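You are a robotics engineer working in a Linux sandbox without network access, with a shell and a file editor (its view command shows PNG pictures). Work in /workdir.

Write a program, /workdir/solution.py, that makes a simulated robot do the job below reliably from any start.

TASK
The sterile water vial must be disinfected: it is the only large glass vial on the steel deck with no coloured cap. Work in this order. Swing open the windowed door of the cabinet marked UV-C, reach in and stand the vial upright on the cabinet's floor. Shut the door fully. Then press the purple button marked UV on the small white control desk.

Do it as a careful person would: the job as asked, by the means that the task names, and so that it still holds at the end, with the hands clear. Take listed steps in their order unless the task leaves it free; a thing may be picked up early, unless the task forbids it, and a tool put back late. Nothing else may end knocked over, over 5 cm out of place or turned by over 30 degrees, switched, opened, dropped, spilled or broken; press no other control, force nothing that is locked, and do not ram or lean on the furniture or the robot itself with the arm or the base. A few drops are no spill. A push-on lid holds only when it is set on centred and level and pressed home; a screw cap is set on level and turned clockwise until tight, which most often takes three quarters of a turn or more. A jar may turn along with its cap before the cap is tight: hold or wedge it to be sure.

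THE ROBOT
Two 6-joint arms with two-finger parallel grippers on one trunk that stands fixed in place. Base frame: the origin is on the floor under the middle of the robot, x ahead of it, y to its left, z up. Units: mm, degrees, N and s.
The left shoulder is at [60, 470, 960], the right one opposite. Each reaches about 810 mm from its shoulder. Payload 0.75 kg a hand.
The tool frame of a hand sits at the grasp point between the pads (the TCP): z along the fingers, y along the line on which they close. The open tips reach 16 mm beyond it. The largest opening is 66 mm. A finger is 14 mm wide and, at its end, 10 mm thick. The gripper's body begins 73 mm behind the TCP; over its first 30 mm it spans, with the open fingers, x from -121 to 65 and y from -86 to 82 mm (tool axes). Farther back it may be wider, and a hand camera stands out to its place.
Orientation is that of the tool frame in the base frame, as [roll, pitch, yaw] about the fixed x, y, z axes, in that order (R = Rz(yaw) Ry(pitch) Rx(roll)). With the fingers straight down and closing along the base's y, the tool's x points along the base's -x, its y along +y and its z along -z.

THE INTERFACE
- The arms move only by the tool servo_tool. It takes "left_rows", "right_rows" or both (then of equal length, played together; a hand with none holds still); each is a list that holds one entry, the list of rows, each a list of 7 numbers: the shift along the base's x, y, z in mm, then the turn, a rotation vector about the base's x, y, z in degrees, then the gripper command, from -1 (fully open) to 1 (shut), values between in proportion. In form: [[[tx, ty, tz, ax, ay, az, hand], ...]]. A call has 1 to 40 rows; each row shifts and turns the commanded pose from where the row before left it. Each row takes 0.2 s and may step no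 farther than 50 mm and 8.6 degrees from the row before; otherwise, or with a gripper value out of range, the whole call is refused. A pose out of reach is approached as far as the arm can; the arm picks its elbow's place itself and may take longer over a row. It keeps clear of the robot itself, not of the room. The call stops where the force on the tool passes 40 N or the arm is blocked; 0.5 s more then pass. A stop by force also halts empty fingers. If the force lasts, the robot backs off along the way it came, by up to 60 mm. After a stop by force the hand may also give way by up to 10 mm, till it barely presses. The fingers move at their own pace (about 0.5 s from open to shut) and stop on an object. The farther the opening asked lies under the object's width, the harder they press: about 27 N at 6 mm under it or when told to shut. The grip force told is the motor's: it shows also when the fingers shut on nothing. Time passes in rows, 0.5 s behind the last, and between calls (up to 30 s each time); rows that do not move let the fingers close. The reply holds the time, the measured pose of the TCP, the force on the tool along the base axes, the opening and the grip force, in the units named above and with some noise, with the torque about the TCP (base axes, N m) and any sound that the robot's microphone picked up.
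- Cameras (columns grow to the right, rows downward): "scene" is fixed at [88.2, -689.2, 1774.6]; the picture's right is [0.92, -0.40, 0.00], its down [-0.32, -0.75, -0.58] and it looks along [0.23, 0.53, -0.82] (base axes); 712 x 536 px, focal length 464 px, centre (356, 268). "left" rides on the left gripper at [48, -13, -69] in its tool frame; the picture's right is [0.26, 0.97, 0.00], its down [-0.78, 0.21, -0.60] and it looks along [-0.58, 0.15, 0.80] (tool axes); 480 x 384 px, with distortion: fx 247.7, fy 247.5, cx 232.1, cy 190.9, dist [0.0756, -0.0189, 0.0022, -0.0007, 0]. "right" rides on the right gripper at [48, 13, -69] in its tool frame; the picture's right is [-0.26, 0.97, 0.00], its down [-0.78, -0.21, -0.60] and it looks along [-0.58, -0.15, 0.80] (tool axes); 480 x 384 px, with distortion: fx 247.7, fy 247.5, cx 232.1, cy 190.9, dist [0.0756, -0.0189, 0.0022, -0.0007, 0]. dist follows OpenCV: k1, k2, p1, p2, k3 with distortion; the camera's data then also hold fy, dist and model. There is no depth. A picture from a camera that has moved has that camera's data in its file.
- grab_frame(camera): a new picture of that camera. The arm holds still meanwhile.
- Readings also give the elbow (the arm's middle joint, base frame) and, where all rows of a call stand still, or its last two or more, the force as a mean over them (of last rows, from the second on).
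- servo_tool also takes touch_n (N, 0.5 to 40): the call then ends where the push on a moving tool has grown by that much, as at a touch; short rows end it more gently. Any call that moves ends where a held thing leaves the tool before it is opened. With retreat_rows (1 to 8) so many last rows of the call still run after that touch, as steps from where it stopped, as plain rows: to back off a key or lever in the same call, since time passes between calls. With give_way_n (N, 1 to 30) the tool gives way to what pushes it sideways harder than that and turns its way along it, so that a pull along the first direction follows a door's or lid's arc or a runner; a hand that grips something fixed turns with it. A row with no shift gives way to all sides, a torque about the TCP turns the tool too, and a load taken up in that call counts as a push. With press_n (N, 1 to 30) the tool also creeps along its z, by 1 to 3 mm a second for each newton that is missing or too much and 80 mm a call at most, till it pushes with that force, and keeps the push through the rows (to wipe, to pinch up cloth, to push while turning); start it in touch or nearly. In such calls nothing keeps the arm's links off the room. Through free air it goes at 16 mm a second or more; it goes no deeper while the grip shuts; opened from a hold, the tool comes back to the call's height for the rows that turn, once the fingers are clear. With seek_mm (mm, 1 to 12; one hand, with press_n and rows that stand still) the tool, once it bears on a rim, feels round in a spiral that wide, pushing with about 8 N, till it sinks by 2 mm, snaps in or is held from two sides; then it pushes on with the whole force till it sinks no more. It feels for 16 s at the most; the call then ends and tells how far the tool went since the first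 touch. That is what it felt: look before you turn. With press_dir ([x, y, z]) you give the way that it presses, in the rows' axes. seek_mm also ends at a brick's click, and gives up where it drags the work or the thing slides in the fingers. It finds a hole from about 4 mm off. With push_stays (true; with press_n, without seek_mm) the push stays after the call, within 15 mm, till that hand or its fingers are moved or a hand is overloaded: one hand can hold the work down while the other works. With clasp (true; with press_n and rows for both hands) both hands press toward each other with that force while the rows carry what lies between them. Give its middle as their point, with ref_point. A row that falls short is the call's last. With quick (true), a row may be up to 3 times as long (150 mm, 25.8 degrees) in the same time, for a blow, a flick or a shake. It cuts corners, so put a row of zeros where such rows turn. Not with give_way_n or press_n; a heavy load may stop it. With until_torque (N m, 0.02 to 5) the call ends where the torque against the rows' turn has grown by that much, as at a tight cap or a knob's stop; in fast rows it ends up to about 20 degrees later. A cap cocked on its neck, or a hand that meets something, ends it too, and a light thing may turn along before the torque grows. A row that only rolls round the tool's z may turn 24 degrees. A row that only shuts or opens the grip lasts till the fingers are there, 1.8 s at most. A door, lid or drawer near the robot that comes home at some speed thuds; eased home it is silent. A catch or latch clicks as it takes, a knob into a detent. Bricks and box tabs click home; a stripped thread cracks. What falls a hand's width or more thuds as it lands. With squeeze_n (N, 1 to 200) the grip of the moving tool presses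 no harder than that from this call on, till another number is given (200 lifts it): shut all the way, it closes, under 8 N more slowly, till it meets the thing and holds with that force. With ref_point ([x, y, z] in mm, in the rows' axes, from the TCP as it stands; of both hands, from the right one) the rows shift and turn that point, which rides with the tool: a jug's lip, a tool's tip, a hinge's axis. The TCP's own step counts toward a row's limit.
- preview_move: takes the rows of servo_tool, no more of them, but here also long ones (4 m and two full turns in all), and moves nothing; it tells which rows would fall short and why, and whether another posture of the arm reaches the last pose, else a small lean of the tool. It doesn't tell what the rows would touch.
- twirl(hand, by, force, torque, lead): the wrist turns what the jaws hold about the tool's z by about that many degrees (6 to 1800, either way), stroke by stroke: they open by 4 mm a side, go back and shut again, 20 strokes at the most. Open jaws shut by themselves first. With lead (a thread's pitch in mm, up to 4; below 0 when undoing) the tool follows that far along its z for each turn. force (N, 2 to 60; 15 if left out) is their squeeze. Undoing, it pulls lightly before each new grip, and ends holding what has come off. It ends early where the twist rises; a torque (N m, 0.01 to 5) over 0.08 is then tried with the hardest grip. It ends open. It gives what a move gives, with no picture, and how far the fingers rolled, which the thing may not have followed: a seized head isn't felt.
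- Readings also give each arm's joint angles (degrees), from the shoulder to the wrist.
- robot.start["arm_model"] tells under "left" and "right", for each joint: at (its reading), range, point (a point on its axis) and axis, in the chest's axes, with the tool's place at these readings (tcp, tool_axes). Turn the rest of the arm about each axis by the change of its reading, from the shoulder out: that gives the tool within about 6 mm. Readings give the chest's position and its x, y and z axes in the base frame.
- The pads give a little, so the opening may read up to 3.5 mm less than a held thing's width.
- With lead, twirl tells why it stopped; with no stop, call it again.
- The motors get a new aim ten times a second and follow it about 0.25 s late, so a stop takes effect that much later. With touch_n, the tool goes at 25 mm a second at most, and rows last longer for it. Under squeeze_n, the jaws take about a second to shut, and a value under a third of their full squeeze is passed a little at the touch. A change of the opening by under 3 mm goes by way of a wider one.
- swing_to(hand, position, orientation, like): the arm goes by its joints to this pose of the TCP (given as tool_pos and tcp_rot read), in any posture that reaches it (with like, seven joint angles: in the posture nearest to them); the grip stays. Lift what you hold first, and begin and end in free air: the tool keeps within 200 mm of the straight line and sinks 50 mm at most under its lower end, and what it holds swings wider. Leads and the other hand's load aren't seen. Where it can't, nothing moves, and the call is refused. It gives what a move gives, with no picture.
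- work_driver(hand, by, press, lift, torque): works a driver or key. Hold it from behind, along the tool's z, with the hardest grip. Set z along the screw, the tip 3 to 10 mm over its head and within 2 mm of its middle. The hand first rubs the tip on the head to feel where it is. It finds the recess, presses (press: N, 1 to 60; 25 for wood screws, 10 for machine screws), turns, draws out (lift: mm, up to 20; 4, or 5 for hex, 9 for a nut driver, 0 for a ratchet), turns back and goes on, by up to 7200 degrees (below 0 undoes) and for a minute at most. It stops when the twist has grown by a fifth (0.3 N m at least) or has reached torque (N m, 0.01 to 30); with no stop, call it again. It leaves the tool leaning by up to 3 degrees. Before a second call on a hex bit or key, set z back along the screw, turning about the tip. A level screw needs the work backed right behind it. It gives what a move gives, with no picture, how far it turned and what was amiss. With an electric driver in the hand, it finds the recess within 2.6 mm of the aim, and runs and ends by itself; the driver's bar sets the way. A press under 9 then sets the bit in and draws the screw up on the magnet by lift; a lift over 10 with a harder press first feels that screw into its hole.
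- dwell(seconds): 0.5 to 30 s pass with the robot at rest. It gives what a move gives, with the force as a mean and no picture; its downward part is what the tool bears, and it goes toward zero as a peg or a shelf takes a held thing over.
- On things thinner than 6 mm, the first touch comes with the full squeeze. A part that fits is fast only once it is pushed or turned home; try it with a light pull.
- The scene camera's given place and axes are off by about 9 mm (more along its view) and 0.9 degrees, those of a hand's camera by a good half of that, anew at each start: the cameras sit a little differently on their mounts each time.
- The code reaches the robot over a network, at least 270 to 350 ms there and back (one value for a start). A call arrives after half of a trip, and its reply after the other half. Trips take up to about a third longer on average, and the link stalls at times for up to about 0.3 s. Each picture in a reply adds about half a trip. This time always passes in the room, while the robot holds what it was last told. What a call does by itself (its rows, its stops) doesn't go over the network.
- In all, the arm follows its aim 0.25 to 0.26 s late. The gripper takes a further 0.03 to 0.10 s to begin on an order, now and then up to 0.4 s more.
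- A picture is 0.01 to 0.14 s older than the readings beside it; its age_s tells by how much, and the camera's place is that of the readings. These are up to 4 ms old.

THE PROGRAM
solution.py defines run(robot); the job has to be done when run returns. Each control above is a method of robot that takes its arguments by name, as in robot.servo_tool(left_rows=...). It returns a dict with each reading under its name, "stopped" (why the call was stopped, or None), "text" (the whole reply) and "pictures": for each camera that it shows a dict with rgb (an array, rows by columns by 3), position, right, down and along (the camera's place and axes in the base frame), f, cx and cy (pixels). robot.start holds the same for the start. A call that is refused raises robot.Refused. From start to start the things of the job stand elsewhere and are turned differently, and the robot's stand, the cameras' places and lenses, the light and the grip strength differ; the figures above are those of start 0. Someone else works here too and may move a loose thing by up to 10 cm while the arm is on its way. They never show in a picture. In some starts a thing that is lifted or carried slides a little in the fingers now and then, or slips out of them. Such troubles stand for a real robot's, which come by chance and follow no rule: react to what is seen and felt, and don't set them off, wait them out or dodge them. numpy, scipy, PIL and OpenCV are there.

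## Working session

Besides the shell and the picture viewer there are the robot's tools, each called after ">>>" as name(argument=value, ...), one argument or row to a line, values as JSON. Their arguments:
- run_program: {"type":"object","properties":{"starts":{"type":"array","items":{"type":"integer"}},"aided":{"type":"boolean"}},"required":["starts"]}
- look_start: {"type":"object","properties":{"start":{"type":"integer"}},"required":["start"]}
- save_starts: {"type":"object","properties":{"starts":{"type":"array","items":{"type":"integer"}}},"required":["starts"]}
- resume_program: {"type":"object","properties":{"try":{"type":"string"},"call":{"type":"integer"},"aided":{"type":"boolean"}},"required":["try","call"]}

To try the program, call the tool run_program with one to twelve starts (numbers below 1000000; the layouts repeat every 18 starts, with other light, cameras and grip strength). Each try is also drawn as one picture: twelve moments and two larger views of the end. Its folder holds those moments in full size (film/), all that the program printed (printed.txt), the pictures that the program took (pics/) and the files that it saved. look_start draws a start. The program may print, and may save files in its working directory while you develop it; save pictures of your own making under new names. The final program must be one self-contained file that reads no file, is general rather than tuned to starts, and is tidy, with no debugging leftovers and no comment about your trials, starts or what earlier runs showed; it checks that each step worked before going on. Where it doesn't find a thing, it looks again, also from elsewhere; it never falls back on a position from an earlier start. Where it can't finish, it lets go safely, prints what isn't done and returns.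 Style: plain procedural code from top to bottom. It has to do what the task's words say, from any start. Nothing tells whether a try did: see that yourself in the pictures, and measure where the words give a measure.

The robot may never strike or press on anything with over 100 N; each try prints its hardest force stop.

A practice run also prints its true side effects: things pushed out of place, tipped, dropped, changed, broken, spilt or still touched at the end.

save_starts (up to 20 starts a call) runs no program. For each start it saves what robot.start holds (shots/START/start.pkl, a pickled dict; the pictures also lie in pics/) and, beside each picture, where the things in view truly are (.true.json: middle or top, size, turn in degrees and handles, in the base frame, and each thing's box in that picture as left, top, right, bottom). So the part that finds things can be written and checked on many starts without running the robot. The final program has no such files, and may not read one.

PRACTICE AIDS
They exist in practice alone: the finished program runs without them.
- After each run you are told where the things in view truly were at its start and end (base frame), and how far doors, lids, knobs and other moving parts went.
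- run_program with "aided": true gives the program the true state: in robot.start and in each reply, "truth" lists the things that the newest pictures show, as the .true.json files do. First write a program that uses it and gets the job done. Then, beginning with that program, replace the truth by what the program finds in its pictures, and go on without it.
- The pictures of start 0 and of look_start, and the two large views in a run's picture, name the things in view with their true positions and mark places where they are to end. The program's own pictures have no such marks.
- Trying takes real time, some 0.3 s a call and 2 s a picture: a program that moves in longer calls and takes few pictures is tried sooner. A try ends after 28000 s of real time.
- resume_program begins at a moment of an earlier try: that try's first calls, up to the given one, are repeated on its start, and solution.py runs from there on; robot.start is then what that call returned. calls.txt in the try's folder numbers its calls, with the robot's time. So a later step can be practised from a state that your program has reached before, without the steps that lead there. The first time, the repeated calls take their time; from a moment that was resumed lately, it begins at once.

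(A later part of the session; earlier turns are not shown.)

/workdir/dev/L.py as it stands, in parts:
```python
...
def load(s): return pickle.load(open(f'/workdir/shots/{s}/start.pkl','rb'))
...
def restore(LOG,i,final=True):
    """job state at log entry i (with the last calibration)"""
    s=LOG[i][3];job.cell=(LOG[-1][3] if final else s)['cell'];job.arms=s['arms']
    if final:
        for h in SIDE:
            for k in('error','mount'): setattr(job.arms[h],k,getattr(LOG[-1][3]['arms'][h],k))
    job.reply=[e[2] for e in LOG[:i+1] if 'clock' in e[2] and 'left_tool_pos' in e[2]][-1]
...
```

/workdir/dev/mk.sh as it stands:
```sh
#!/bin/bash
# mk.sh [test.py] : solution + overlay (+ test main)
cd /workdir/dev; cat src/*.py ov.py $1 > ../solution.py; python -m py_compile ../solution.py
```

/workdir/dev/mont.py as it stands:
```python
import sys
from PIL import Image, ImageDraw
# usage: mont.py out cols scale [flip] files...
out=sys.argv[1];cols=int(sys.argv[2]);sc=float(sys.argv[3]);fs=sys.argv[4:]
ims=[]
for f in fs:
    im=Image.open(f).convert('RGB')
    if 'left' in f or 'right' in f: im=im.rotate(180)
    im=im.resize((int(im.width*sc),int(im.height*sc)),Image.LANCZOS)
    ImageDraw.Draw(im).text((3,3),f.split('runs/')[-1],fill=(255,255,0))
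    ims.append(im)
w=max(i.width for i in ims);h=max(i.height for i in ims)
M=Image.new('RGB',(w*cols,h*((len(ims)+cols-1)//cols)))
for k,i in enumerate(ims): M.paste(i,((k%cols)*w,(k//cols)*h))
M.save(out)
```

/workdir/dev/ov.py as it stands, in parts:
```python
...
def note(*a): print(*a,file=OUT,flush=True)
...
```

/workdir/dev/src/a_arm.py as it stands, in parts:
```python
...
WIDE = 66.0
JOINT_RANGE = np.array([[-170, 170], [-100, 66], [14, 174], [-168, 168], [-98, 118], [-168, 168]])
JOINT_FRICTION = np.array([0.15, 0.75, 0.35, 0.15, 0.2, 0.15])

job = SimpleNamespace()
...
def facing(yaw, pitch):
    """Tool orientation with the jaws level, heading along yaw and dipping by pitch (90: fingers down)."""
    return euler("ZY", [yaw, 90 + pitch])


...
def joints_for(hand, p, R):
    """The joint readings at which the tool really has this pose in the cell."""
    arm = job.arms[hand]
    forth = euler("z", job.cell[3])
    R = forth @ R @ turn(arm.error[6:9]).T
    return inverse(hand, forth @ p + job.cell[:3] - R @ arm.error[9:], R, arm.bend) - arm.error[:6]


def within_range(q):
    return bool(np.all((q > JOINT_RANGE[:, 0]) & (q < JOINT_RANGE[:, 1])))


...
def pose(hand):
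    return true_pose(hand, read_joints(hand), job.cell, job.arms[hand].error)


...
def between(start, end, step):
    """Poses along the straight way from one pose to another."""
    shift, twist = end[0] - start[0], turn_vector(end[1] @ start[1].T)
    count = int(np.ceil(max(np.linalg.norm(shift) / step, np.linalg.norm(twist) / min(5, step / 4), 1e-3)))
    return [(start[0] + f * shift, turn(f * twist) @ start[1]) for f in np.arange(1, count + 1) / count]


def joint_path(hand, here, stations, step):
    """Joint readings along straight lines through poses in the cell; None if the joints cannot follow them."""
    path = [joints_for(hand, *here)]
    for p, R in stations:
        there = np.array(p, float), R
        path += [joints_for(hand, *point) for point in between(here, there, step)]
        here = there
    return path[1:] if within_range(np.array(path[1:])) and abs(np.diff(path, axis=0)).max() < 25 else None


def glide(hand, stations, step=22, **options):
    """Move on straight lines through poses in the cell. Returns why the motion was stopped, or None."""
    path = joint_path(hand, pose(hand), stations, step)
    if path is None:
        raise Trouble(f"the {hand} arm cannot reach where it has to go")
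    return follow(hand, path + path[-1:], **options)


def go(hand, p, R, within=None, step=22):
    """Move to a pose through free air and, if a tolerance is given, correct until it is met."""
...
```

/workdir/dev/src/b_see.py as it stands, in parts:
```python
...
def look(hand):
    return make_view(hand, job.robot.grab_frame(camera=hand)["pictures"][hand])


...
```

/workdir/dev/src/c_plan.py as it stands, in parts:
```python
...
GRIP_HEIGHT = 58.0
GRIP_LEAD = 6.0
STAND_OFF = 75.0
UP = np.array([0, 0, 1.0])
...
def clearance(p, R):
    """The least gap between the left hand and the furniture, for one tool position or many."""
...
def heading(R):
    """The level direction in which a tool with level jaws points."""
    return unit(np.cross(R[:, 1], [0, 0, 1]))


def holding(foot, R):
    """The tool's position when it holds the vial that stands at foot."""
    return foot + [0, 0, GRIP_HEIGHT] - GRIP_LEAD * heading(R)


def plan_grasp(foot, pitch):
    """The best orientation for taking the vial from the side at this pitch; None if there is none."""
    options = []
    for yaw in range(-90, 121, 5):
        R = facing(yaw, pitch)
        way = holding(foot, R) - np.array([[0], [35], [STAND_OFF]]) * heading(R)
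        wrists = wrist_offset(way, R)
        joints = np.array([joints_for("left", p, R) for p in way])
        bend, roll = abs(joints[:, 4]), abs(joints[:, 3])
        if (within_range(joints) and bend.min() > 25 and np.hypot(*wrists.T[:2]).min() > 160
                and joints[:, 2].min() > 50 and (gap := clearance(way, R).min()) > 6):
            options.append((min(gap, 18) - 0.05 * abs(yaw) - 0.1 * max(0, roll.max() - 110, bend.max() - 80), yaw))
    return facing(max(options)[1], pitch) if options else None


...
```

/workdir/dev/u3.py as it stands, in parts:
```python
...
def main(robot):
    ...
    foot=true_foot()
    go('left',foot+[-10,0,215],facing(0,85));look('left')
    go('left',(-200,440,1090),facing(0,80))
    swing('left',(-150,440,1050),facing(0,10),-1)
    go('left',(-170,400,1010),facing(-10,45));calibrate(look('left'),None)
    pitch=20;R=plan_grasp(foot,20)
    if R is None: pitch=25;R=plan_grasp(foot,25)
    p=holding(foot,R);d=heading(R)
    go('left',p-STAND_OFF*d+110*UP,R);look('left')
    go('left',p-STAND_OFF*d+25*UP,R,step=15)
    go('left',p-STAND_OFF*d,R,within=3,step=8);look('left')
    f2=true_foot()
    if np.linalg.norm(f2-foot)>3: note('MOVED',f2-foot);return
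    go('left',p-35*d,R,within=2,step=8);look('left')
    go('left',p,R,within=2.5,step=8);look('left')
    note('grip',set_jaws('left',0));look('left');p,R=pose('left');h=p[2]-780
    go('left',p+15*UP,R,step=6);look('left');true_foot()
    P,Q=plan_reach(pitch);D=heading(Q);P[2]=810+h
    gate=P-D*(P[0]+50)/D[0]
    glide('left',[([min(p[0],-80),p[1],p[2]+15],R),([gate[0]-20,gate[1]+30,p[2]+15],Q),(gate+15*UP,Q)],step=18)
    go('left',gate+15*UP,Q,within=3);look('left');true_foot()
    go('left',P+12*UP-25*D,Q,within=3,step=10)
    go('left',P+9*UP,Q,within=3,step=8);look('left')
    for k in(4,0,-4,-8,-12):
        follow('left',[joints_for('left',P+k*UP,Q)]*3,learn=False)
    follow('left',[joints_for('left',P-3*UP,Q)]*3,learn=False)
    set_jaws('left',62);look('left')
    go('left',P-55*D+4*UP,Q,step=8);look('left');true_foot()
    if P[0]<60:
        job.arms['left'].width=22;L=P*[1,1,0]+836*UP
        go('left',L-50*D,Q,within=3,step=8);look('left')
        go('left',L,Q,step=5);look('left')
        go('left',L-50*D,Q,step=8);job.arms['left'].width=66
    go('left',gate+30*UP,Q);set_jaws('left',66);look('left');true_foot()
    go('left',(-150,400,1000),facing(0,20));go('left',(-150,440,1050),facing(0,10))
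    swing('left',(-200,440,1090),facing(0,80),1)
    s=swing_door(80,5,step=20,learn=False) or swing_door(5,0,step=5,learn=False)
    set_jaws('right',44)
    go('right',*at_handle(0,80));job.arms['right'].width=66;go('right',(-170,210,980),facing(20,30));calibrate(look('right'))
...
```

```bash
cd /workdir; D=$(ls -d runs/* | tail -1); cut -c1-230 $D/out.txt | sed 's/<glide<follow//' | tail -n +16
```

```text
12 grab_frame face_door<look {'camera': 'right'}
   cal right True moved [-4.9 -6.3 -4. ] [-2.8 -0.3 -0.2] cell [ 496.6 -283.4   -2.6    0.3] err [-0.2  0.3  0.3  0.6 -0.7 -2.6  0.1  0.1 -0.1 -0.2  0.  -0.2] mq 0.89
13 24 face_door<go<glide r [-201.   188.9 1018.9] [20.  39.9  0.2] F [ -2 -13  -4] w 66.1 0.1 q [ 74  -1 113 123 -47 -91] lag [4 1 0] 
14 grab_frame face_door<look {'camera': 'right'}
   cal right True moved [ 0.1 -0.2  0.4] [-0.  0.  0.] cell [ 496.3 -283.8   -2.7    0.3] err [-0.2  0.1  0.4  0.6 -0.7 -2.6  0.1  0.1 -0.1 -0.5  0.2 -0.2] mq 0.89
15 27 face_door<go<glide r [-169.3  211.1  980.9] [19.9 30.1 -0. ] F [0 3 6] w 66.1 0.1 q [ 73   9 115  99 -43 -67] lag [5 3 1] 
16 grab_frame face_door<look {'camera': 'right'}
   cal right True moved [ 0.4 -0.6  0.3] [-0.1  0.  -0.1] cell [ 496.9 -283.7   -2.7    0.4] err [-0.3 -0.   0.5  1.  -0.6 -3.   0.1 -0.1 -0.1 -1.3  0.2  0.2] mq 0.89
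17 30 take_handle<go<glide r [-87.2 243.1 947.9] [19.7 10.5 -0.2] F [ -6 -12   5] w 44.4 0.1 q [ 66  27 109  61 -52 -35] lag [4 2 0] 
18 31 take_handle<go<glide r [-54.7 256.6 942.6] [20.  10.1  0.2] F [ -8 -13   5] w 44.4 0.1 q [ 63  32 102  58 -49 -35] lag [4 4 3] 
19 33 take_handle<go<glide r [-36.5 265.  940.5] [20.3 10.   0. ] F [ -8 -11   4] w 44.4 0.0 q [ 61  34  98  58 -47 -37] lag [3 4 5] 
20 35 take_handle<set_jaws r [-35.4 263.9 939.6] [20. 10. -0.] F [ -8 -12   5] w 9.6 33.0 q [ 61  34  98  58 -47 -37] lag [4 3 5] 
handle True
21 37 swing_door r [-57.  260.1 939.8] [24.7  9.7 -0.1] F [ 8 11 -5] w 9.6 32.6 q [ 61  31 105  51 -47 -30] lag [4 3 5] 
22 43 swing_door r [-269.3   10.2  940. ] [100.4   9.9   0.7] F [-10   3 -11] w 9.6 32.9 q [   1    7  151 -104  -84   25] lag [4 3 5] 
23 45 go l [-200.3  439.8 1093.3] [-43.5  89.3  -0.5] F [-10  13 -10] w 66.4 0.1 q [54  6 77 -2 96 55] lag [ 0 -2  2] 
24 grab_frame look {'camera': 'left'}
25 48 go l [-148.9  579.  1089.6] [-112.4   89.2   -0.7] F [13 -9  7] w 66.4 0.0 q [32 -5 91 -1 94 32] lag [ 0 -1 -2] 
26 grab_frame look {'camera': 'left'}
27 grab_frame true_foot {'camera': 'scene'}
truth {'name': 'sterile water vial', 'centre': [360.0, 124.0, 833.0], 'size': [49.0, 49.0, 107.0], 'yaw': 31.0, 'tilt': 0, 'foot_top_z': [780.0, 887.0]}
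28 52 go l [-145.8  410.   993.4] [ 6.8 85.2  0.6] F [-8 11 -2] w 66.4 0.0 q [53 17 81 -6 79 54] lag [-1  0 -1] 
29 grab_frame look {'camera': 'left'}
30 54 go l [-199.1  440.2 1088.6] [ 2.  79.9  0.4] F [  2   0 -10] w 66.4 0.1 q [ 59   3  82 -10  89  58] lag [ 1 -2  0] 
31 59 swing l [-148.9  439.1 1049.2] [-0.  10.4 -0. ] F [ 3 -2  6] w 66.4 0.0 q [ 75   4 120  88 -72 -56] lag [ 0 -2  2] 
32 61 go l [-172.   400.4 1002.3] [-8.8 44.8  0.8] F [-6 12 -2] w 66.4 0.1 q [ 71   4 109 128 -54 -93] lag [ 0 -2  2] 
33 grab_frame look {'camera': 'left'}
   cal left True moved [-0.1 -2.1  0.3] [-0.4  0.  -0.3] cell [ 496.9 -283.2   -1.7    0.4] err [-1.   0.1 -0.2  1.4  0.6 -0.8  0.1  0.   0.  -0.3 -0.3 -2.5] mq 0.94
```

```bash
cd /workdir/dev; cat > e8.py <<'EOF'
from L import *
LOG=pickle.load(open('../runs/010_start13/log.pkl','rb'));restore(LOG,33);job.door_open=True
foot=np.array([-134,409,780.]);R=plan_grasp(foot,20);print(heading(R),holding(foot,R))
p=holding(foot,R)-75*heading(R)+110*UP
for x in between(pose('left'),(p,R),22): print(joints_for('left',*x))
for yaw in range(-90,100,15):
    R=facing(yaw,20);way=holding(foot,R)-np.array([[0],[75]])*heading(R);print(yaw,clearance(way,R),joints_for('left',way[0],R),joints_for('left',way[1]+110*UP,R))
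EOF
python e8.py
```

```text
[ 0.5 -0.9  0. ] [-137.   414.2  838. ]
[ 70.    1.  114.4 124.3 -48.4 -91.6]
[ 68.9  -1.4 119.4 119.6 -42.5 -89.6]
[ 67.5  -3.6 124.2 113.6 -36.7 -86.6]
[ 65.7  -5.5 128.7 105.7 -30.9 -82.1]
[ 63.6  -7.1 132.9  94.8 -25.4 -74.7]
[ 60.9  -8.4 136.9  78.6 -20.7 -62.4]
[ 57.8  -9.2 140.4  54.9 -17.7 -42.9]
[ 54.2  -9.5 143.6  26.  -17.8 -18.7]
[ 50.   -9.2 146.3   0.9 -21.3   1.1]
[ 45.5  -8.2 148.4 -16.8 -27.1  13. ]
[ 40.7  -6.6 150.1 -29.2 -34.1  19.1]
[ 35.7  -4.4 151.1 -38.7 -41.4  21.5]
-90 [24.6 24.6] [ 28.   33.5 122.7 -74.5 -61.1  25.1] [ 15.6  11.1 128.9 -93.8 -65.6  44. ]
-75 [24.6 24.6] [ 33.6  30.5 131.5 -50.  -57.6  15.1] [ 21.8   2.3 142.2 -73.1 -53.4  36.7]
-60 [24.6 22.4] [ 42.4  29.  136.8 -22.2 -56.9   6.2] [ 35.7  -4.4 151.1 -38.7 -41.4  21.5]
-45 [24.6 12.1] [ 53.1  28.7 137.8   6.8 -56.9  -1.1] [ 56.   -5.8 152.8  14.4 -38.1  -8.2]
-30 [24.6  9.7] [ 63.   29.7 134.2  35.3 -57.   -9.2] [ 73.3  -0.9 146.7  57.7 -48.1 -30. ]
-15 [24.6  0. ] [ 69.9  32.  126.8  61.5 -59.2 -19.1] [ 82.5   7.3 134.9  83.  -60.5 -39.5]
0 [24.6  0. ] [ 73.7  35.8 116.5  83.1 -64.8 -28.5] [ 85.6  16.5 120.   99.1 -72.5 -45. ]
15 [24.6  5.3] [ 74.8  40.7 104.3  99.6 -73.5 -35.8] [ 85.2  26.2 103.  109.9 -84.8 -49.2]
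30 [24.6 11.1] [ 74.1  46.5  90.6 111.8 -84.4 -40.7] [ 82.8  36.7  83.7 117.1 -97.8 -52.7]
45 [24.6 12.1] [ 72.1  53.4  75.5 120.7 -96.6 -43.6] [  79.1   48.7   60.8  120.8 -112.3  -57. ]
60 [24.6 22.4] [  69.2   61.3   58.4  127.1 -110.1  -45.2] [  74.8   69.5   19.7  114.9 -131.5  -71.5]
75 [24.6 24.6] [  65.7   71.7   36.6  130.9 -125.4  -47.2] [  69.9   73.8   11.8  115.9 -142.2  -69.5]
90 [24.6 24.6] [  61.7   83.7   11.8  131.4 -142.   -50. ] [  64.8   74.    11.8  123.  -150.5  -60.1]
```

```bash
cd /workdir/dev
python - <<'EOF'
s=open('src/a_arm.py').read()
old=s[s.index('def joint_path('):s.index('def glide(')]
new='''def joint_path(hand, here, stations, step):
    """Joint readings along straight lines through poses in the cell; None if the joints cannot follow them."""
    path = [joints_for(hand, *here)]
    for p, R in stations:
        there = np.array(p, float), R
        for point in between(here, there, step):
            q = joints_for(hand, *point)
            jump = abs(q - path[-1]).max()
            if jump > 45 or not within_range(q):
                return None
            path += list(np.linspace(path[-1], q, int(jump / 10) + 2)[1:])
        here = there
    return path[1:]


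'''
s=s.replace(old,new)
open('src/a_arm.py','w').write(s)
s=open('src/c_plan.py').read()
s=s.replace('''def holding(foot, R):
    """The tool's position when it holds the vial that stands at foot."""
    return foot + [0, 0, GRIP_HEIGHT] - GRIP_LEAD * heading(R)
''','''def holding(foot, R, short=0):
    """The tool's position when it holds the vial that stands at foot, or is still short of it on its way down."""
    return foot + (GRIP_HEIGHT + 0.45 * short) * UP - (GRIP_LEAD + short) * heading(R)
''').replace("way = holding(foot, R) - np.array([[0], [35], [STAND_OFF]]) * heading(R)","way = np.array([holding(foot, R, short) for short in np.linspace(0, STAND_OFF, 4)])")
open('src/c_plan.py','w').write(s)
s=open('u3.py').read()
s=s.replace('''    go('left',p-STAND_OFF*d+110*UP,R);look('left')
    go('left',p-STAND_OFF*d+25*UP,R,step=15)
    go('left',p-STAND_OFF*d,R,within=3,step=8);look('left')''','''    go('left',(-170,400,1010),facing(-10,15))
    go('left',holding(foot,R,75)+80*UP,R);look('left')
    go('left',holding(foot,R,75),R,within=3,step=12);look('left')''').replace("go('left',p-35*d,R,within=2","go('left',holding(foot,R,35),R,within=2")
open('u3.py','w').write(s)
EOF
./mk.sh u3.py
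cat > o.sh <<'EOF'
#!/bin/bash
# o.sh [dir] [from]
D=${1:-$(ls -d /workdir/runs/* | tail -1)}; cut -c1-260 $D/out.txt | sed 's/<glide<follow//; s/<go<glide//; s/  */ /g; s/\[ /[/g' | grep -v '^[0-9]* grab_frame' | tail -n +${2:-1}
EOF
chmod +x o.sh
```

```text
(no output)
```

>>> run_program(
  starts=[13],
  aided=true,
)

```text
start 13: the program crashed; ended at 117 s after 73 calls; force stops 0; side effects: uv door is still touched; picture: runs/011_start13/film.png
truly, at the start (base frame, mm): ultraviolet cabinet door middle [500.0, -135.0, 930.0], turned to 0.0 degrees (shut 0.0, open 120.0); sterile water vial middle [360.0, 124.0, 833.0], turned 31.0 degrees; ultraviolet start button middle [511.0, 137.0, 822.0], slid to -0.0 (shut 0.0, open 4.0); label print button middle [511.0, 96.0, 822.0], slid to -0.0 (shut 0.0, open 4.0); carousel index button middle [511.0, 177.0, 822.0], slid to -0.0 (shut 0.0, open 4.0); right mixer button middle [511.0, 218.0, 822.0], slid to -0.0 (shut 0.0, open 4.0); left mixer button middle [511.0, 259.0, 822.0], slid to -0.0 (shut 0.0, open 4.0); mix time dial middle [573.0, 160.0, 828.0], turned to -60.0 degrees (shut -60.0, open 60.0); cell power switch middle [583.0, 250.0, 838.0], turned to 22.0 degrees (shut -22.0, open 22.0); spray bottle trigger middle [695.0, 160.0, 960.0], turned to -0.0 degrees (shut 0.0, open 20.0)
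truly, at the end (base frame, mm): ultraviolet cabinet door middle [347.0, -255.0, 930.0], turned to 80.8 degrees (shut 0.0, open 120.0); sterile water vial middle [542.0, -94.0, 863.0], turned 47.0 degrees; UV cabinet floor top [615.0, -140.0, 810.0], turned -90.0 degrees; ultraviolet start button middle [511.0, 137.0, 822.0], slid to -0.0 (shut 0.0, open 4.0); label print button middle [511.0, 96.0, 822.0], slid to -0.0 (shut 0.0, open 4.0); mix time dial middle [573.0, 160.0, 828.0], turned to -60.0 degrees (shut -60.0, open 60.0); carousel index button middle [511.0, 177.0, 822.0], slid to -0.0 (shut 0.0, open 4.0); right cell drawer middle [340.0, 30.0, 635.0], slid to 0.0 (shut 0.0, open 360.0); spray bottle middle [700.0, 130.0, 892.0], turned -80.0 degrees; right mixer button middle [511.0, 218.0, 822.0], slid to -0.0 (shut 0.0, open 4.0); left mixer button middle [511.0, 259.0, 822.0], slid to -0.0 (shut 0.0, open 4.0); spray bottle trigger middle [695.0, 160.0, 960.0], turned to -0.0 degrees (shut 0.0, open 20.0); cell power switch middle [583.0, 250.0, 838.0], turned to 22.0 degrees (shut -22.0, open 22.0); cleaning sponge middle [830.0, 181.0, 791.0]
truly, parts that move: ultraviolet cabinet door turns from 0 (shut) to 120 (open) degrees: 0 at the start, 0 to 80.8 on the way, 80.8 at the end; ultraviolet start button slides from 0 (shut) to 4 (open) mm: -0 at the start, -0 to -0 on the way, -0 at the end; label print button slides from 0 (shut) to 4 (open) mm: -0 at the start, -0 to -0 on the way, -0 at the end; carousel index button slides from 0 (shut) to 4 (open) mm: -0 at the start, -0 to -0 on the way, -0 at the end; right mixer button slides from 0 (shut) to 4 (open) mm: -0 at the start, -0 to -0 on the way, -0 at the end; left mixer button slides from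 0 (shut) to 4 (open) mm: -0 at the start, -0 to -0 on the way, -0 at the end; mix time dial turns from -60 (shut) to 60 (open) degrees: -60 at the start, -60 to -60 on the way, -60 at the end; cell power switch turns from -22 (shut) to 22 (open) degrees: 22 at the start, 22 to 22 on the way, 22 at the end
Traceback (most recent call last):
  File "solution.py", line 722, in run
    try: (globals().get('main') or _run)(spy)
         ~~~~~~~~~~~~~~~~~~~~~~~~~~~~~~~^^^^^
  File "solution.py", line 768, in main
    go('left',L,Q,step=5);look('left')
    ~~^^^^^^^^^^^^^^^^^^^
  File "solution.py", line 172, in go
    stopped = glide(hand, [(p, R)], step)
  File "solution.py", line 165, in glide
    raise Trouble(f"the {hand} arm cannot reach where it has to go")
<run_path>.Trouble: the left arm cannot reach where it has to go
```

```bash
/workdir/dev/o.sh "" 31
```

```text
 cal left True moved [0. -1.9 0.3] [-0.3 0. -0.3] cell [496.9 -283.2 -1.8 0.4] err [-1. 0.1 -0.2 1.4 0.6 -0.8 0.1 0.1 0. -0.3 -0.2 -2.5] mq 0.94
34 65 go l [-169.5 400.1 1011.7] [-9.6 15.1 -0.2] F [2 -2 6] w 66.4 0.0 q [78 8 121 87 -64 -53] lag [1 -2 9] 
35 68 go l [-196.4 461.3 953.8] [-40.2 19.4 -0.3] F [2 -12 -9] w 66.4 0.1 q [63 -6 152 32 -40 -18] lag [1 -2 7] 
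37 71 go l [-196.3 463.2 871.1] [-40. 20.3 -0.2] F [-4 6 11] w 66.4 0.1 q [62 16 153 23 -60 -4] lag [1 -2 5] 
truth {'name': 'sterile water vial', 'centre': [360.0, 124.0, 833.0], 'size': [49.0, 49.0, 107.0], 'yaw': 31.0, 'tilt': 0, 'foot_top_z': [780.0, 887.0]}
40 74 go l [-165.8 434.1 853.3] [-40. 20.2 -0.2] F [-5 8 8] w 66.4 0.1 q [59 23 144 20 -59 -4] lag [1 -4 6] 
42 77 go l [-138.8 414.7 837.3] [-40.3 19.8 0.4] F [-6 8 7] w 66.4 0.1 q [56 29 138 16 -58 -4] lag [2 -3 7] 
44 79 set_jaws l [-138.1 413.3 837.1] [-40.2 19.9 0.3] F [-5 5 4] w 47.3 33.1 q [56 29 137 16 -58 -4] lag [2 -5 7] 
grip 47.3
46 81 go l [-137.4 414.3 846.4] [-39.6 20.5 0.6] F [5 -6 -16] w 47.3 32.4 q [57 26 138 18 -55 -5] lag [2 -5 7] 
truth {'name': 'sterile water vial', 'centre': [361.0, 124.0, 843.0], 'size': [49.0, 49.0, 107.0], 'yaw': 31.0, 'tilt': 1, 'foot_top_z': [789.0, 896.0]}
49 86 glide<follow l [-51.6 225.8 876.6] [-18.1 20.2 0.4] F [-8 19 5] w 47.3 32.8 q [67 49 75 84 -46 -61] lag [1 -6 13] 
50 87 go l [-49.6 222.2 883.3] [-18.2 20. -0.4] F [-4 10 -3] w 47.3 32.2 q [67 49 74 85 -46 -62] lag [3 -6 18] 
51 88 go l [-50.1 226.9 876.9] [-17.8 20.4 0.2] F [7 -16 -7] w 47.3 33.0 q [67 49 75 84 -46 -62] lag [3 -3 17] 
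52 90 go l [-49.2 226.9 879.1] [-17.6 20.1 0.7] F [0 5 -6] w 47.3 32.5 q [67 49 74 84 -46 -62] lag [3 -5 22] 
53 91 go l [-49.5 226.1 880.1] [-17.8 20. -0.1] F [-2 1 -7] w 47.3 33.0 q [67 49 74 84 -46 -61] lag [2 -7 26] 
truth {'name': 'sterile water vial', 'centre': [450.0, -62.0, 877.0], 'size': [49.0, 49.0, 107.0], 'yaw': 53.0, 'tilt': 1, 'foot_top_z': [824.0, 931.0]}
56 94 go l [14.5 201.3 885.1] [-18.7 19.5 -0.7] F [-12 22 4] w 46.9 32.0 q [62 59 54 92 -40 -76] lag [1 -7 28] 
57 95 go l [17.1 203.9 879.2] [-18.1 20.2 0.1] F [-12 22 5] w 46.9 32.1 q [62 59 54 93 -41 -78] lag [3 -5 22] 
58 97 go l [38.7 195.9 874.3] [-17.9 20.1 -0.2] F [-14 25 5] w 46.9 32.2 q [60 65 43 99 -40 -85] lag [2 -5 22] 
60 99 follow l [40.4 195.4 873.8] [-18.2 19.8 -0. ] F [-11 15 5] w 46.9 31.6 q [60 65 43 98 -40 -85] lag [3 -5 23] 
61 100 follow l [40.2 195.4 870.6] [-18.2 19.7 -0. ] F [-9 11 5] w 46.9 32.0 q [60 66 43 98 -40 -84] lag [3 -5 23] 
62 102 follow l [41.3 195.6 867.6] [-17.9 19.6 -0. ] F [-13 24 7] w 46.9 32.8 q [60 66 42 98 -40 -84] lag [3 -5 23] 
63 103 follow l [41.7 195.4 867.2] [-18. 19.1 0.1] F [-3 5 6] w 46.9 32.1 q [60 67 42 97 -40 -84] lag [3 -5 23] 
64 105 follow l [41.7 195.4 867.2] [-18. 19.1 0.1] F [-7 12 9] w 46.9 32.1 q [60 67 42 97 -40 -84] lag [3 -5 23] 
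65 106 follow l [42.1 194.8 867.5] [-18.3 19.4 0.3] F [8 -18 -3] w 46.9 32.1 q [60 67 42 97 -40 -84] lag [3 -5 23] 
66 109 set_jaws l [42.3 194.7 868. ] [-18.3 19. -0.3] F [4 -7 1] w 62.2 0.0 q [60 67 42 96 -40 -83] lag [3 -5 23] 
68 112 go l [-11.6 212.5 864.5] [-17.8 19.9 0.7] F [12 -22 -10] w 62.2 0.0 q [64 56 63 87 -43 -68] lag [3 -5 23] 
truth {'name': 'sterile water vial', 'centre': [542.0, -94.0, 863.0], 'size': [49.0, 49.0, 107.0], 'yaw': 47.0, 'tilt': 0, 'foot_top_z': [810.0, 917.0]}
71 115 go l [-7.5 211.9 850.1] [-18.4 19.4 -0.6] F [-9 16 7] w 22.5 0.0 q [64 58 62 84 -42 -64] lag [3 -4 30] 
72 116 go l [-6.6 212.6 835.5] [-17.8 20.2 -0.1] F [-9 20 8] w 22.5 0.1 q [64 60 61 85 -43 -65] lag [3 -5 16] 
```

```bash
cd /workdir; python dev/mont.py /tmp/m.png 4 0.8 $(ls runs/011_start13/pics/*left.png | tail -16)
```

```text
(no output)
```

View /tmp/m.png

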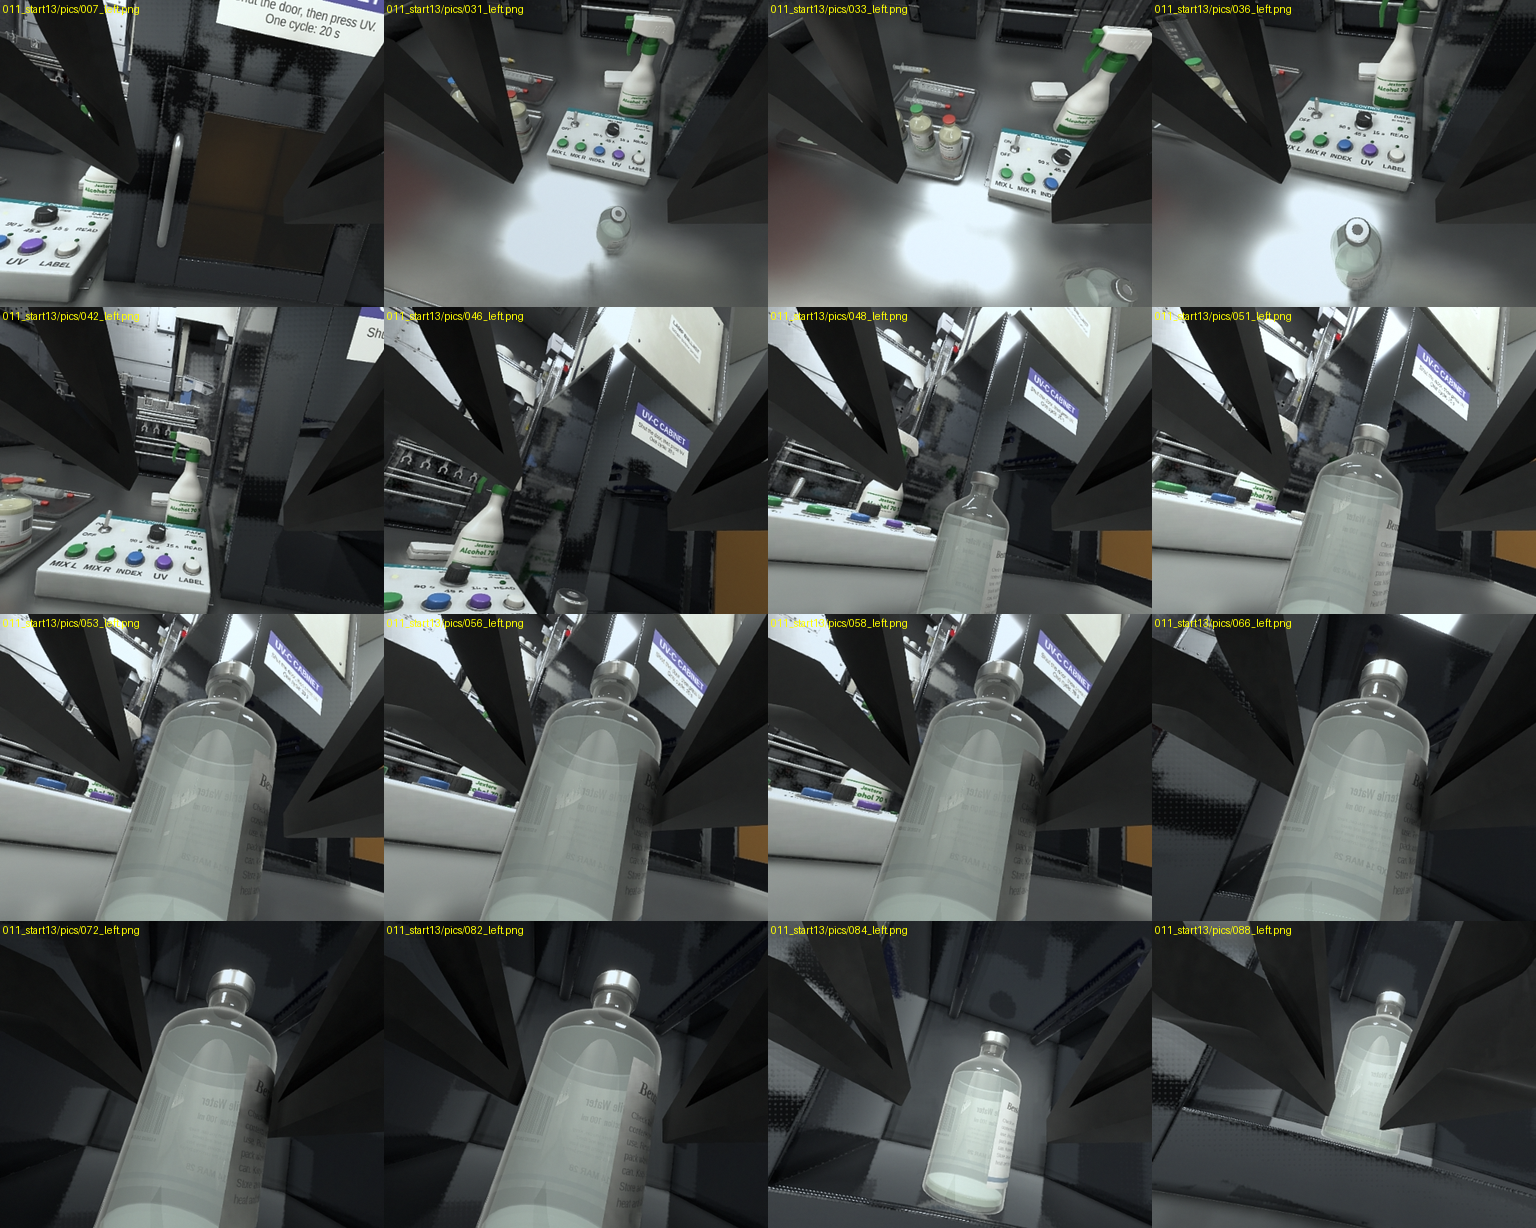

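```bash
cd /workdir/dev
sed -i 's/\[-100, 66\]/[-100, 68.5]/; s/JOINT_FRICTION = np.array(\[0.15, 0.75, 0.35/JOINT_FRICTION = np.array([0.15, 0.9, 0.35/' src/a_arm.py
python - <<'EOF'
s=open('u3.py').read()
s=s.replace("L=P*[1,1,0]+836*UP\n","L=P*[1,1,0]+839*UP\n        while joints_for('left',L,Q)[1]>68: L=L-D\n")
s=s.replace("if np.linalg.norm(f2-foot)>3: note('MOVED',f2-foot);return","""if np.linalg.norm(f2-foot)>3:
        note('MOVED',f2-foot);go('left',pose('left')[0]+100*UP,R);foot=f2;R=plan_grasp(foot,20);p=holding(foot,R)
        go('left',holding(foot,R,75)+80*UP,R);go('left',holding(foot,R,75),R,within=3,step=12);look('left')""")
open('u3.py','w').write(s)
EOF
./mk.sh u3.py
```

```text
(no output)
```

>>> run_program(
  starts=[16,14,0,1],
  aided=true,
)

```text
start 16: the program ran to its end; ended at 185 s after 106 calls; force stops 0; side effects: none; picture: runs/012_start16/film.png
truly, at the start (base frame, mm): ultraviolet cabinet door middle [500.0, -135.0, 930.0], turned to 0.0 degrees (shut 0.0, open 120.0); sterile water vial middle [382.0, 304.0, 833.0], turned -136.0 degrees; ultraviolet start button middle [511.0, 137.0, 822.0], slid to -0.0 (shut 0.0, open 4.0); label print button middle [511.0, 96.0, 822.0], slid to -0.0 (shut 0.0, open 4.0); carousel index button middle [511.0, 177.0, 822.0], slid to -0.0 (shut 0.0, open 4.0); right mixer button middle [511.0, 218.0, 822.0], slid to -0.0 (shut 0.0, open 4.0); left mixer button middle [511.0, 259.0, 822.0], slid to -0.0 (shut 0.0, open 4.0); mix time dial middle [573.0, 160.0, 828.0], turned to -60.0 degrees (shut -60.0, open 60.0); cell power switch middle [583.0, 250.0, 838.0], turned to 22.0 degrees (shut -22.0, open 22.0); spray bottle trigger middle [695.0, 160.0, 960.0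], turned to -0.0 degrees (shut 0.0, open 20.0)
truly, at the end (base frame, mm): ultraviolet cabinet door middle [500.0, -135.0, 930.0], turned to -0.0 degrees (shut 0.0, open 120.0); ultraviolet start button middle [511.0, 137.0, 822.0], slid to -0.0 (shut 0.0, open 4.0); label print button middle [511.0, 96.0, 822.0], slid to -0.0 (shut 0.0, open 4.0); carousel index button middle [511.0, 177.0, 822.0], slid to -0.0 (shut 0.0, open 4.0); right mixer button middle [511.0, 218.0, 822.0], slid to -0.0 (shut 0.0, open 4.0); mix time dial middle [573.0, 160.0, 828.0], turned to -60.0 degrees (shut -60.0, open 60.0); left mixer button middle [511.0, 259.0, 822.0], slid to -0.0 (shut 0.0, open 4.0); cell power switch middle [583.0, 250.0, 838.0], turned to 22.0 degrees (shut -22.0, open 22.0); spray bottle middle [700.0, 130.0, 892.0], turned -80.0 degrees
truly, parts that move: ultraviolet cabinet door turns from 0 (shut) to 120 (open) degrees: 0 at the start, 0 to 79.1 on the way, -0 at the end; ultraviolet start button slides from 0 (shut) to 4 (open) mm: -0 at the start, -0 to 4 on the way, -0 at the end; label print button slides from 0 (shut) to 4 (open) mm: -0 at the start, -0 to -0 on the way, -0 at the end; carousel index button slides from 0 (shut) to 4 (open) mm: -0 at the start, -0 to -0 on the way, -0 at the end; right mixer button slides from 0 (shut) to 4 (open) mm: -0 at the start, -0 to -0 on the way, -0 at the end; left mixer button slides from 0 (shut) to 4 (open) mm: -0 at the start, -0 to -0 on the way, -0 at the end; mix time dial turns from -60 (shut) to 60 (open) degrees: -60 at the start, -60 to -60 on the way, -60 at the end; cell power switch turns from -22 (shut) to 22 (open) degrees: 22 at the start, 22 to 22 on the way, 22 at the end

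start 14: the program ran to its end; ended at 183 s after 107 calls; force stops 0; side effects: none; picture: runs/012_start14/film.png
truly, at the start (base frame, mm): ultraviolet cabinet door middle [550.0, -85.0, 930.0], turned to 0.0 degrees (shut 0.0, open 120.0); sterile water vial middle [320.0, 153.0, 833.0], turned 89.0 degrees; ultraviolet start button middle [561.0, 187.0, 822.0], slid to -0.0 (shut 0.0, open 4.0); label print button middle [561.0, 146.0, 822.0], slid to -0.0 (shut 0.0, open 4.0); carousel index button middle [561.0, 227.0, 822.0], slid to -0.0 (shut 0.0, open 4.0); right mixer button middle [561.0, 268.0, 822.0], slid to -0.0 (shut 0.0, open 4.0); left mixer button middle [561.0, 309.0, 822.0], slid to -0.0 (shut 0.0, open 4.0); mix time dial middle [623.0, 210.0, 828.0], turned to -60.0 degrees (shut -60.0, open 60.0); cell power switch middle [633.0, 300.0, 838.0], turned to 22.0 degrees (shut -22.0, open 22.0); flip cap middle [603.0, 432.0, 893.0], turned -96.0 degrees; right cell drawer middle [390.0, 80.0, 635.0], slid to 0.0 (shut 0.0, open 360.0); spray bottle trigger middle [745.0, 210.0, 960.0], turned to -0.0 degrees (shut 0.0, open 20.0)
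truly, at the end (base frame, mm): ultraviolet cabinet door middle [550.0, -85.0, 930.0], turned to 0.0 degrees (shut 0.0, open 120.0); ultraviolet start button middle [561.0, 187.0, 822.0], slid to -0.0 (shut 0.0, open 4.0); label print button middle [561.0, 146.0, 822.0], slid to -0.0 (shut 0.0, open 4.0); carousel index button middle [561.0, 227.0, 822.0], slid to -0.0 (shut 0.0, open 4.0); right mixer button middle [561.0, 268.0, 822.0], slid to -0.0 (shut 0.0, open 4.0); mix time dial middle [623.0, 210.0, 828.0], turned to -60.0 degrees (shut -60.0, open 60.0); left mixer button middle [561.0, 309.0, 822.0], slid to -0.0 (shut 0.0, open 4.0); cell power switch middle [633.0, 300.0, 838.0], turned to 22.0 degrees (shut -22.0, open 22.0); spray bottle middle [750.0, 180.0, 892.0], turned -80.0 degrees; flip cap middle [603.0, 432.0, 893.0], turned -96.0 degrees
truly, parts that move: ultraviolet cabinet door turns from 0 (shut) to 120 (open) degrees: 0 at the start, 0 to 81.6 on the way, 0 at the end; ultraviolet start button slides from 0 (shut) to 4 (open) mm: -0 at the start, -0 to 4 on the way, -0 at the end; label print button slides from 0 (shut) to 4 (open) mm: -0 at the start, -0 to -0 on the way, -0 at the end; carousel index button slides from 0 (shut) to 4 (open) mm: -0 at the start, -0 to -0 on the way, -0 at the end; right mixer button slides from 0 (shut) to 4 (open) mm: -0 at the start, -0 to -0 on the way, -0 at the end; left mixer button slides from 0 (shut) to 4 (open) mm: -0 at the start, -0 to -0 on the way, -0 at the end; mix time dial turns from -60 (shut) to 60 (open) degrees: -60 at the start, -60 to -60 on the way, -60 at the end; cell power switch turns from -22 (shut) to 22 (open) degrees: 22 at the start, 22 to 22 on the way, 22 at the end

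start 0: the program ran to its end; ended at 175 s after 103 calls; force stops 0; side effects: none; picture: runs/012_start0/film.png
truly, at the start (base frame, mm): ultraviolet cabinet door middle [500.0, -35.0, 930.0], turned to 0.0 degrees (shut 0.0, open 120.0); sterile water vial middle [446.0, 392.0, 833.0], turned -94.0 degrees; ultraviolet start button middle [511.0, 236.0, 822.0], slid to -0.0 (shut 0.0, open 4.0); carousel index button middle [511.0, 277.0, 822.0], slid to -0.0 (shut 0.0, open 4.0); label print button middle [511.0, 196.0, 822.0], slid to -0.0 (shut 0.0, open 4.0); right mixer button middle [511.0, 318.0, 822.0], slid to -0.0 (shut 0.0, open 4.0); left mixer button middle [511.0, 359.0, 822.0], slid to -0.0 (shut 0.0, open 4.0); mix time dial middle [573.0, 260.0, 828.0], turned to -60.0 degrees (shut -60.0, open 60.0); cell power switch middle [583.0, 350.0, 838.0], turned to 22.0 degrees (shut -22.0, open 22.0); flip cap middle [553.0, 482.0, 893.0], turned -96.0 degrees; spray bottle trigger middle [695.0, 260.0, 960.0], turned to -0.0 degrees (shut 0.0, open 20.0); large meropenem vial middle [553.0, 482.0, 837.0], turned -96.0 degrees; spray bottle middle [700.0, 230.0, 892.0], turned -80.0 degrees
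truly, at the end (base frame, mm): ultraviolet cabinet door middle [500.0, -35.0, 930.0], turned to -0.0 degrees (shut 0.0, open 120.0); ultraviolet start button middle [511.0, 236.0, 822.0], slid to -0.0 (shut 0.0, open 4.0); label print button middle [511.0, 196.0, 822.0], slid to -0.0 (shut 0.0, open 4.0); carousel index button middle [511.0, 277.0, 822.0], slid to -0.0 (shut 0.0, open 4.0); right mixer button middle [511.0, 318.0, 822.0], slid to -0.0 (shut 0.0, open 4.0); mix time dial middle [573.0, 260.0, 828.0], turned to -60.0 degrees (shut -60.0, open 60.0); left mixer button middle [511.0, 359.0, 822.0], slid to -0.0 (shut 0.0, open 4.0); right cell drawer middle [341.0, 130.0, 635.0], slid to 0.0 (shut 0.0, open 360.0); cell power switch middle [583.0, 350.0, 838.0], turned to 22.0 degrees (shut -22.0, open 22.0); spray bottle middle [700.0, 230.0, 892.0], turned -80.0 degrees
truly, parts that move: ultraviolet cabinet door turns from 0 (shut) to 120 (open) degrees: 0 at the start, 0 to 80.2 on the way, -0 at the end; ultraviolet start button slides from 0 (shut) to 4 (open) mm: -0 at the start, -0 to 4 on the way, -0 at the end; carousel index button slides from 0 (shut) to 4 (open) mm: -0 at the start, -0 to -0 on the way, -0 at the end; label print button slides from 0 (shut) to 4 (open) mm: -0 at the start, -0 to -0 on the way, -0 at the end; right mixer button slides from 0 (shut) to 4 (open) mm: -0 at the start, -0 to -0 on the way, -0 at the end; left mixer button slides from 0 (shut) to 4 (open) mm: -0 at the start, -0 to -0 on the way, -0 at the end; mix time dial turns from -60 (shut) to 60 (open) degrees: -60 at the start, -60 to -60 on the way, -60 at the end; cell power switch turns from -22 (shut) to 22 (open) degrees: 22 at the start, 22 to 22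 on the way, 22 at the end

start 1: the program ran to its end; ended at 177 s after 101 calls; force stops 0; side effects: none; picture: runs/012_start1/film.png
truly, at the start (base frame, mm): ultraviolet cabinet door middle [500.0, 15.0, 930.0], turned to 0.0 degrees (shut 0.0, open 120.0); sterile water vial middle [277.0, 303.0, 833.0], turned 104.0 degrees; ultraviolet start button middle [511.0, 287.0, 822.0], slid to -0.0 (shut 0.0, open 4.0); right mixer button middle [511.0, 368.0, 822.0], slid to -0.0 (shut 0.0, open 4.0); carousel index button middle [511.0, 327.0, 822.0], slid to -0.0 (shut 0.0, open 4.0); left mixer button middle [511.0, 409.0, 822.0], slid to -0.0 (shut 0.0, open 4.0); flip cap middle [553.0, 532.0, 893.0], turned -96.0 degrees; label print button middle [511.0, 246.0, 822.0], slid to -0.0 (shut 0.0, open 4.0); cell power switch middle [583.0, 400.0, 838.0], turned to 22.0 degrees (shut -22.0, open 22.0); mix time dial middle [573.0, 310.0, 828.0], turned to -60.0 degrees (shut -60.0, open 60.0); spray bottle trigger middle [695.0, 310.0, 960.0], turned to -0.0 degrees (shut 0.0, open 20.0); large meropenem vial middle [553.0, 532.0, 837.0], turned -96.0 degrees; spray bottle middle [700.0, 280.0, 892.0], turned -80.0 degrees; large ampicillin vial middle [564.0, 600.0, 837.0], turned -111.0 degrees; flip cap middle [563.0, 668.0, 893.0], turned -89.0 degrees; steel vial tray middle [550.0, 600.0, 789.0], turned -89.0 degrees
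truly, at the end (base frame, mm): ultraviolet cabinet door middle [500.0, 15.0, 930.0], turned to -0.0 degrees (shut 0.0, open 120.0); ultraviolet start button middle [511.0, 287.0, 822.0], slid to -0.0 (shut 0.0, open 4.0); label print button middle [511.0, 246.0, 822.0], slid to -0.0 (shut 0.0, open 4.0); carousel index button middle [511.0, 327.0, 822.0], slid to -0.0 (shut 0.0, open 4.0); right mixer button middle [511.0, 368.0, 822.0], slid to -0.0 (shut 0.0, open 4.0); mix time dial middle [573.0, 310.0, 828.0], turned to -60.0 degrees (shut -60.0, open 60.0); left mixer button middle [511.0, 409.0, 822.0], slid to -0.0 (shut 0.0, open 4.0); cell power switch middle [583.0, 400.0, 838.0], turned to 22.0 degrees (shut -22.0, open 22.0); spray bottle trigger middle [695.0, 310.0, 960.0], turned to -0.0 degrees (shut 0.0, open 20.0); flip cap middle [553.0, 532.0, 893.0], turned -96.0 degrees; spray bottle middle [700.0, 280.0, 892.0], turned -80.0 degrees
truly, parts that move: ultraviolet cabinet door turns from 0 (shut) to 120 (open) degrees: 0 at the start, 0 to 81.9 on the way, -0 at the end; ultraviolet start button slides from 0 (shut) to 4 (open) mm: -0 at the start, -0 to 4 on the way, -0 at the end; right mixer button slides from 0 (shut) to 4 (open) mm: -0 at the start, -0 to -0 on the way, -0 at the end; carousel index button slides from 0 (shut) to 4 (open) mm: -0 at the start, -0 to -0 on the way, -0 at the end; left mixer button slides from 0 (shut) to 4 (open) mm: -0 at the start, -0 to -0 on the way, -0 at the end; label print button slides from 0 (shut) to 4 (open) mm: -0 at the start, -0 to -0 on the way, -0 at the end; cell power switch turns from -22 (shut) to 22 (open) degrees: 22 at the start, 22 to 22 on the way, 22 at the end; mix time dial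 turns from -60 (shut) to 60 (open) degrees: -60 at the start, -60 to -60 on the way, -60 at the end
```

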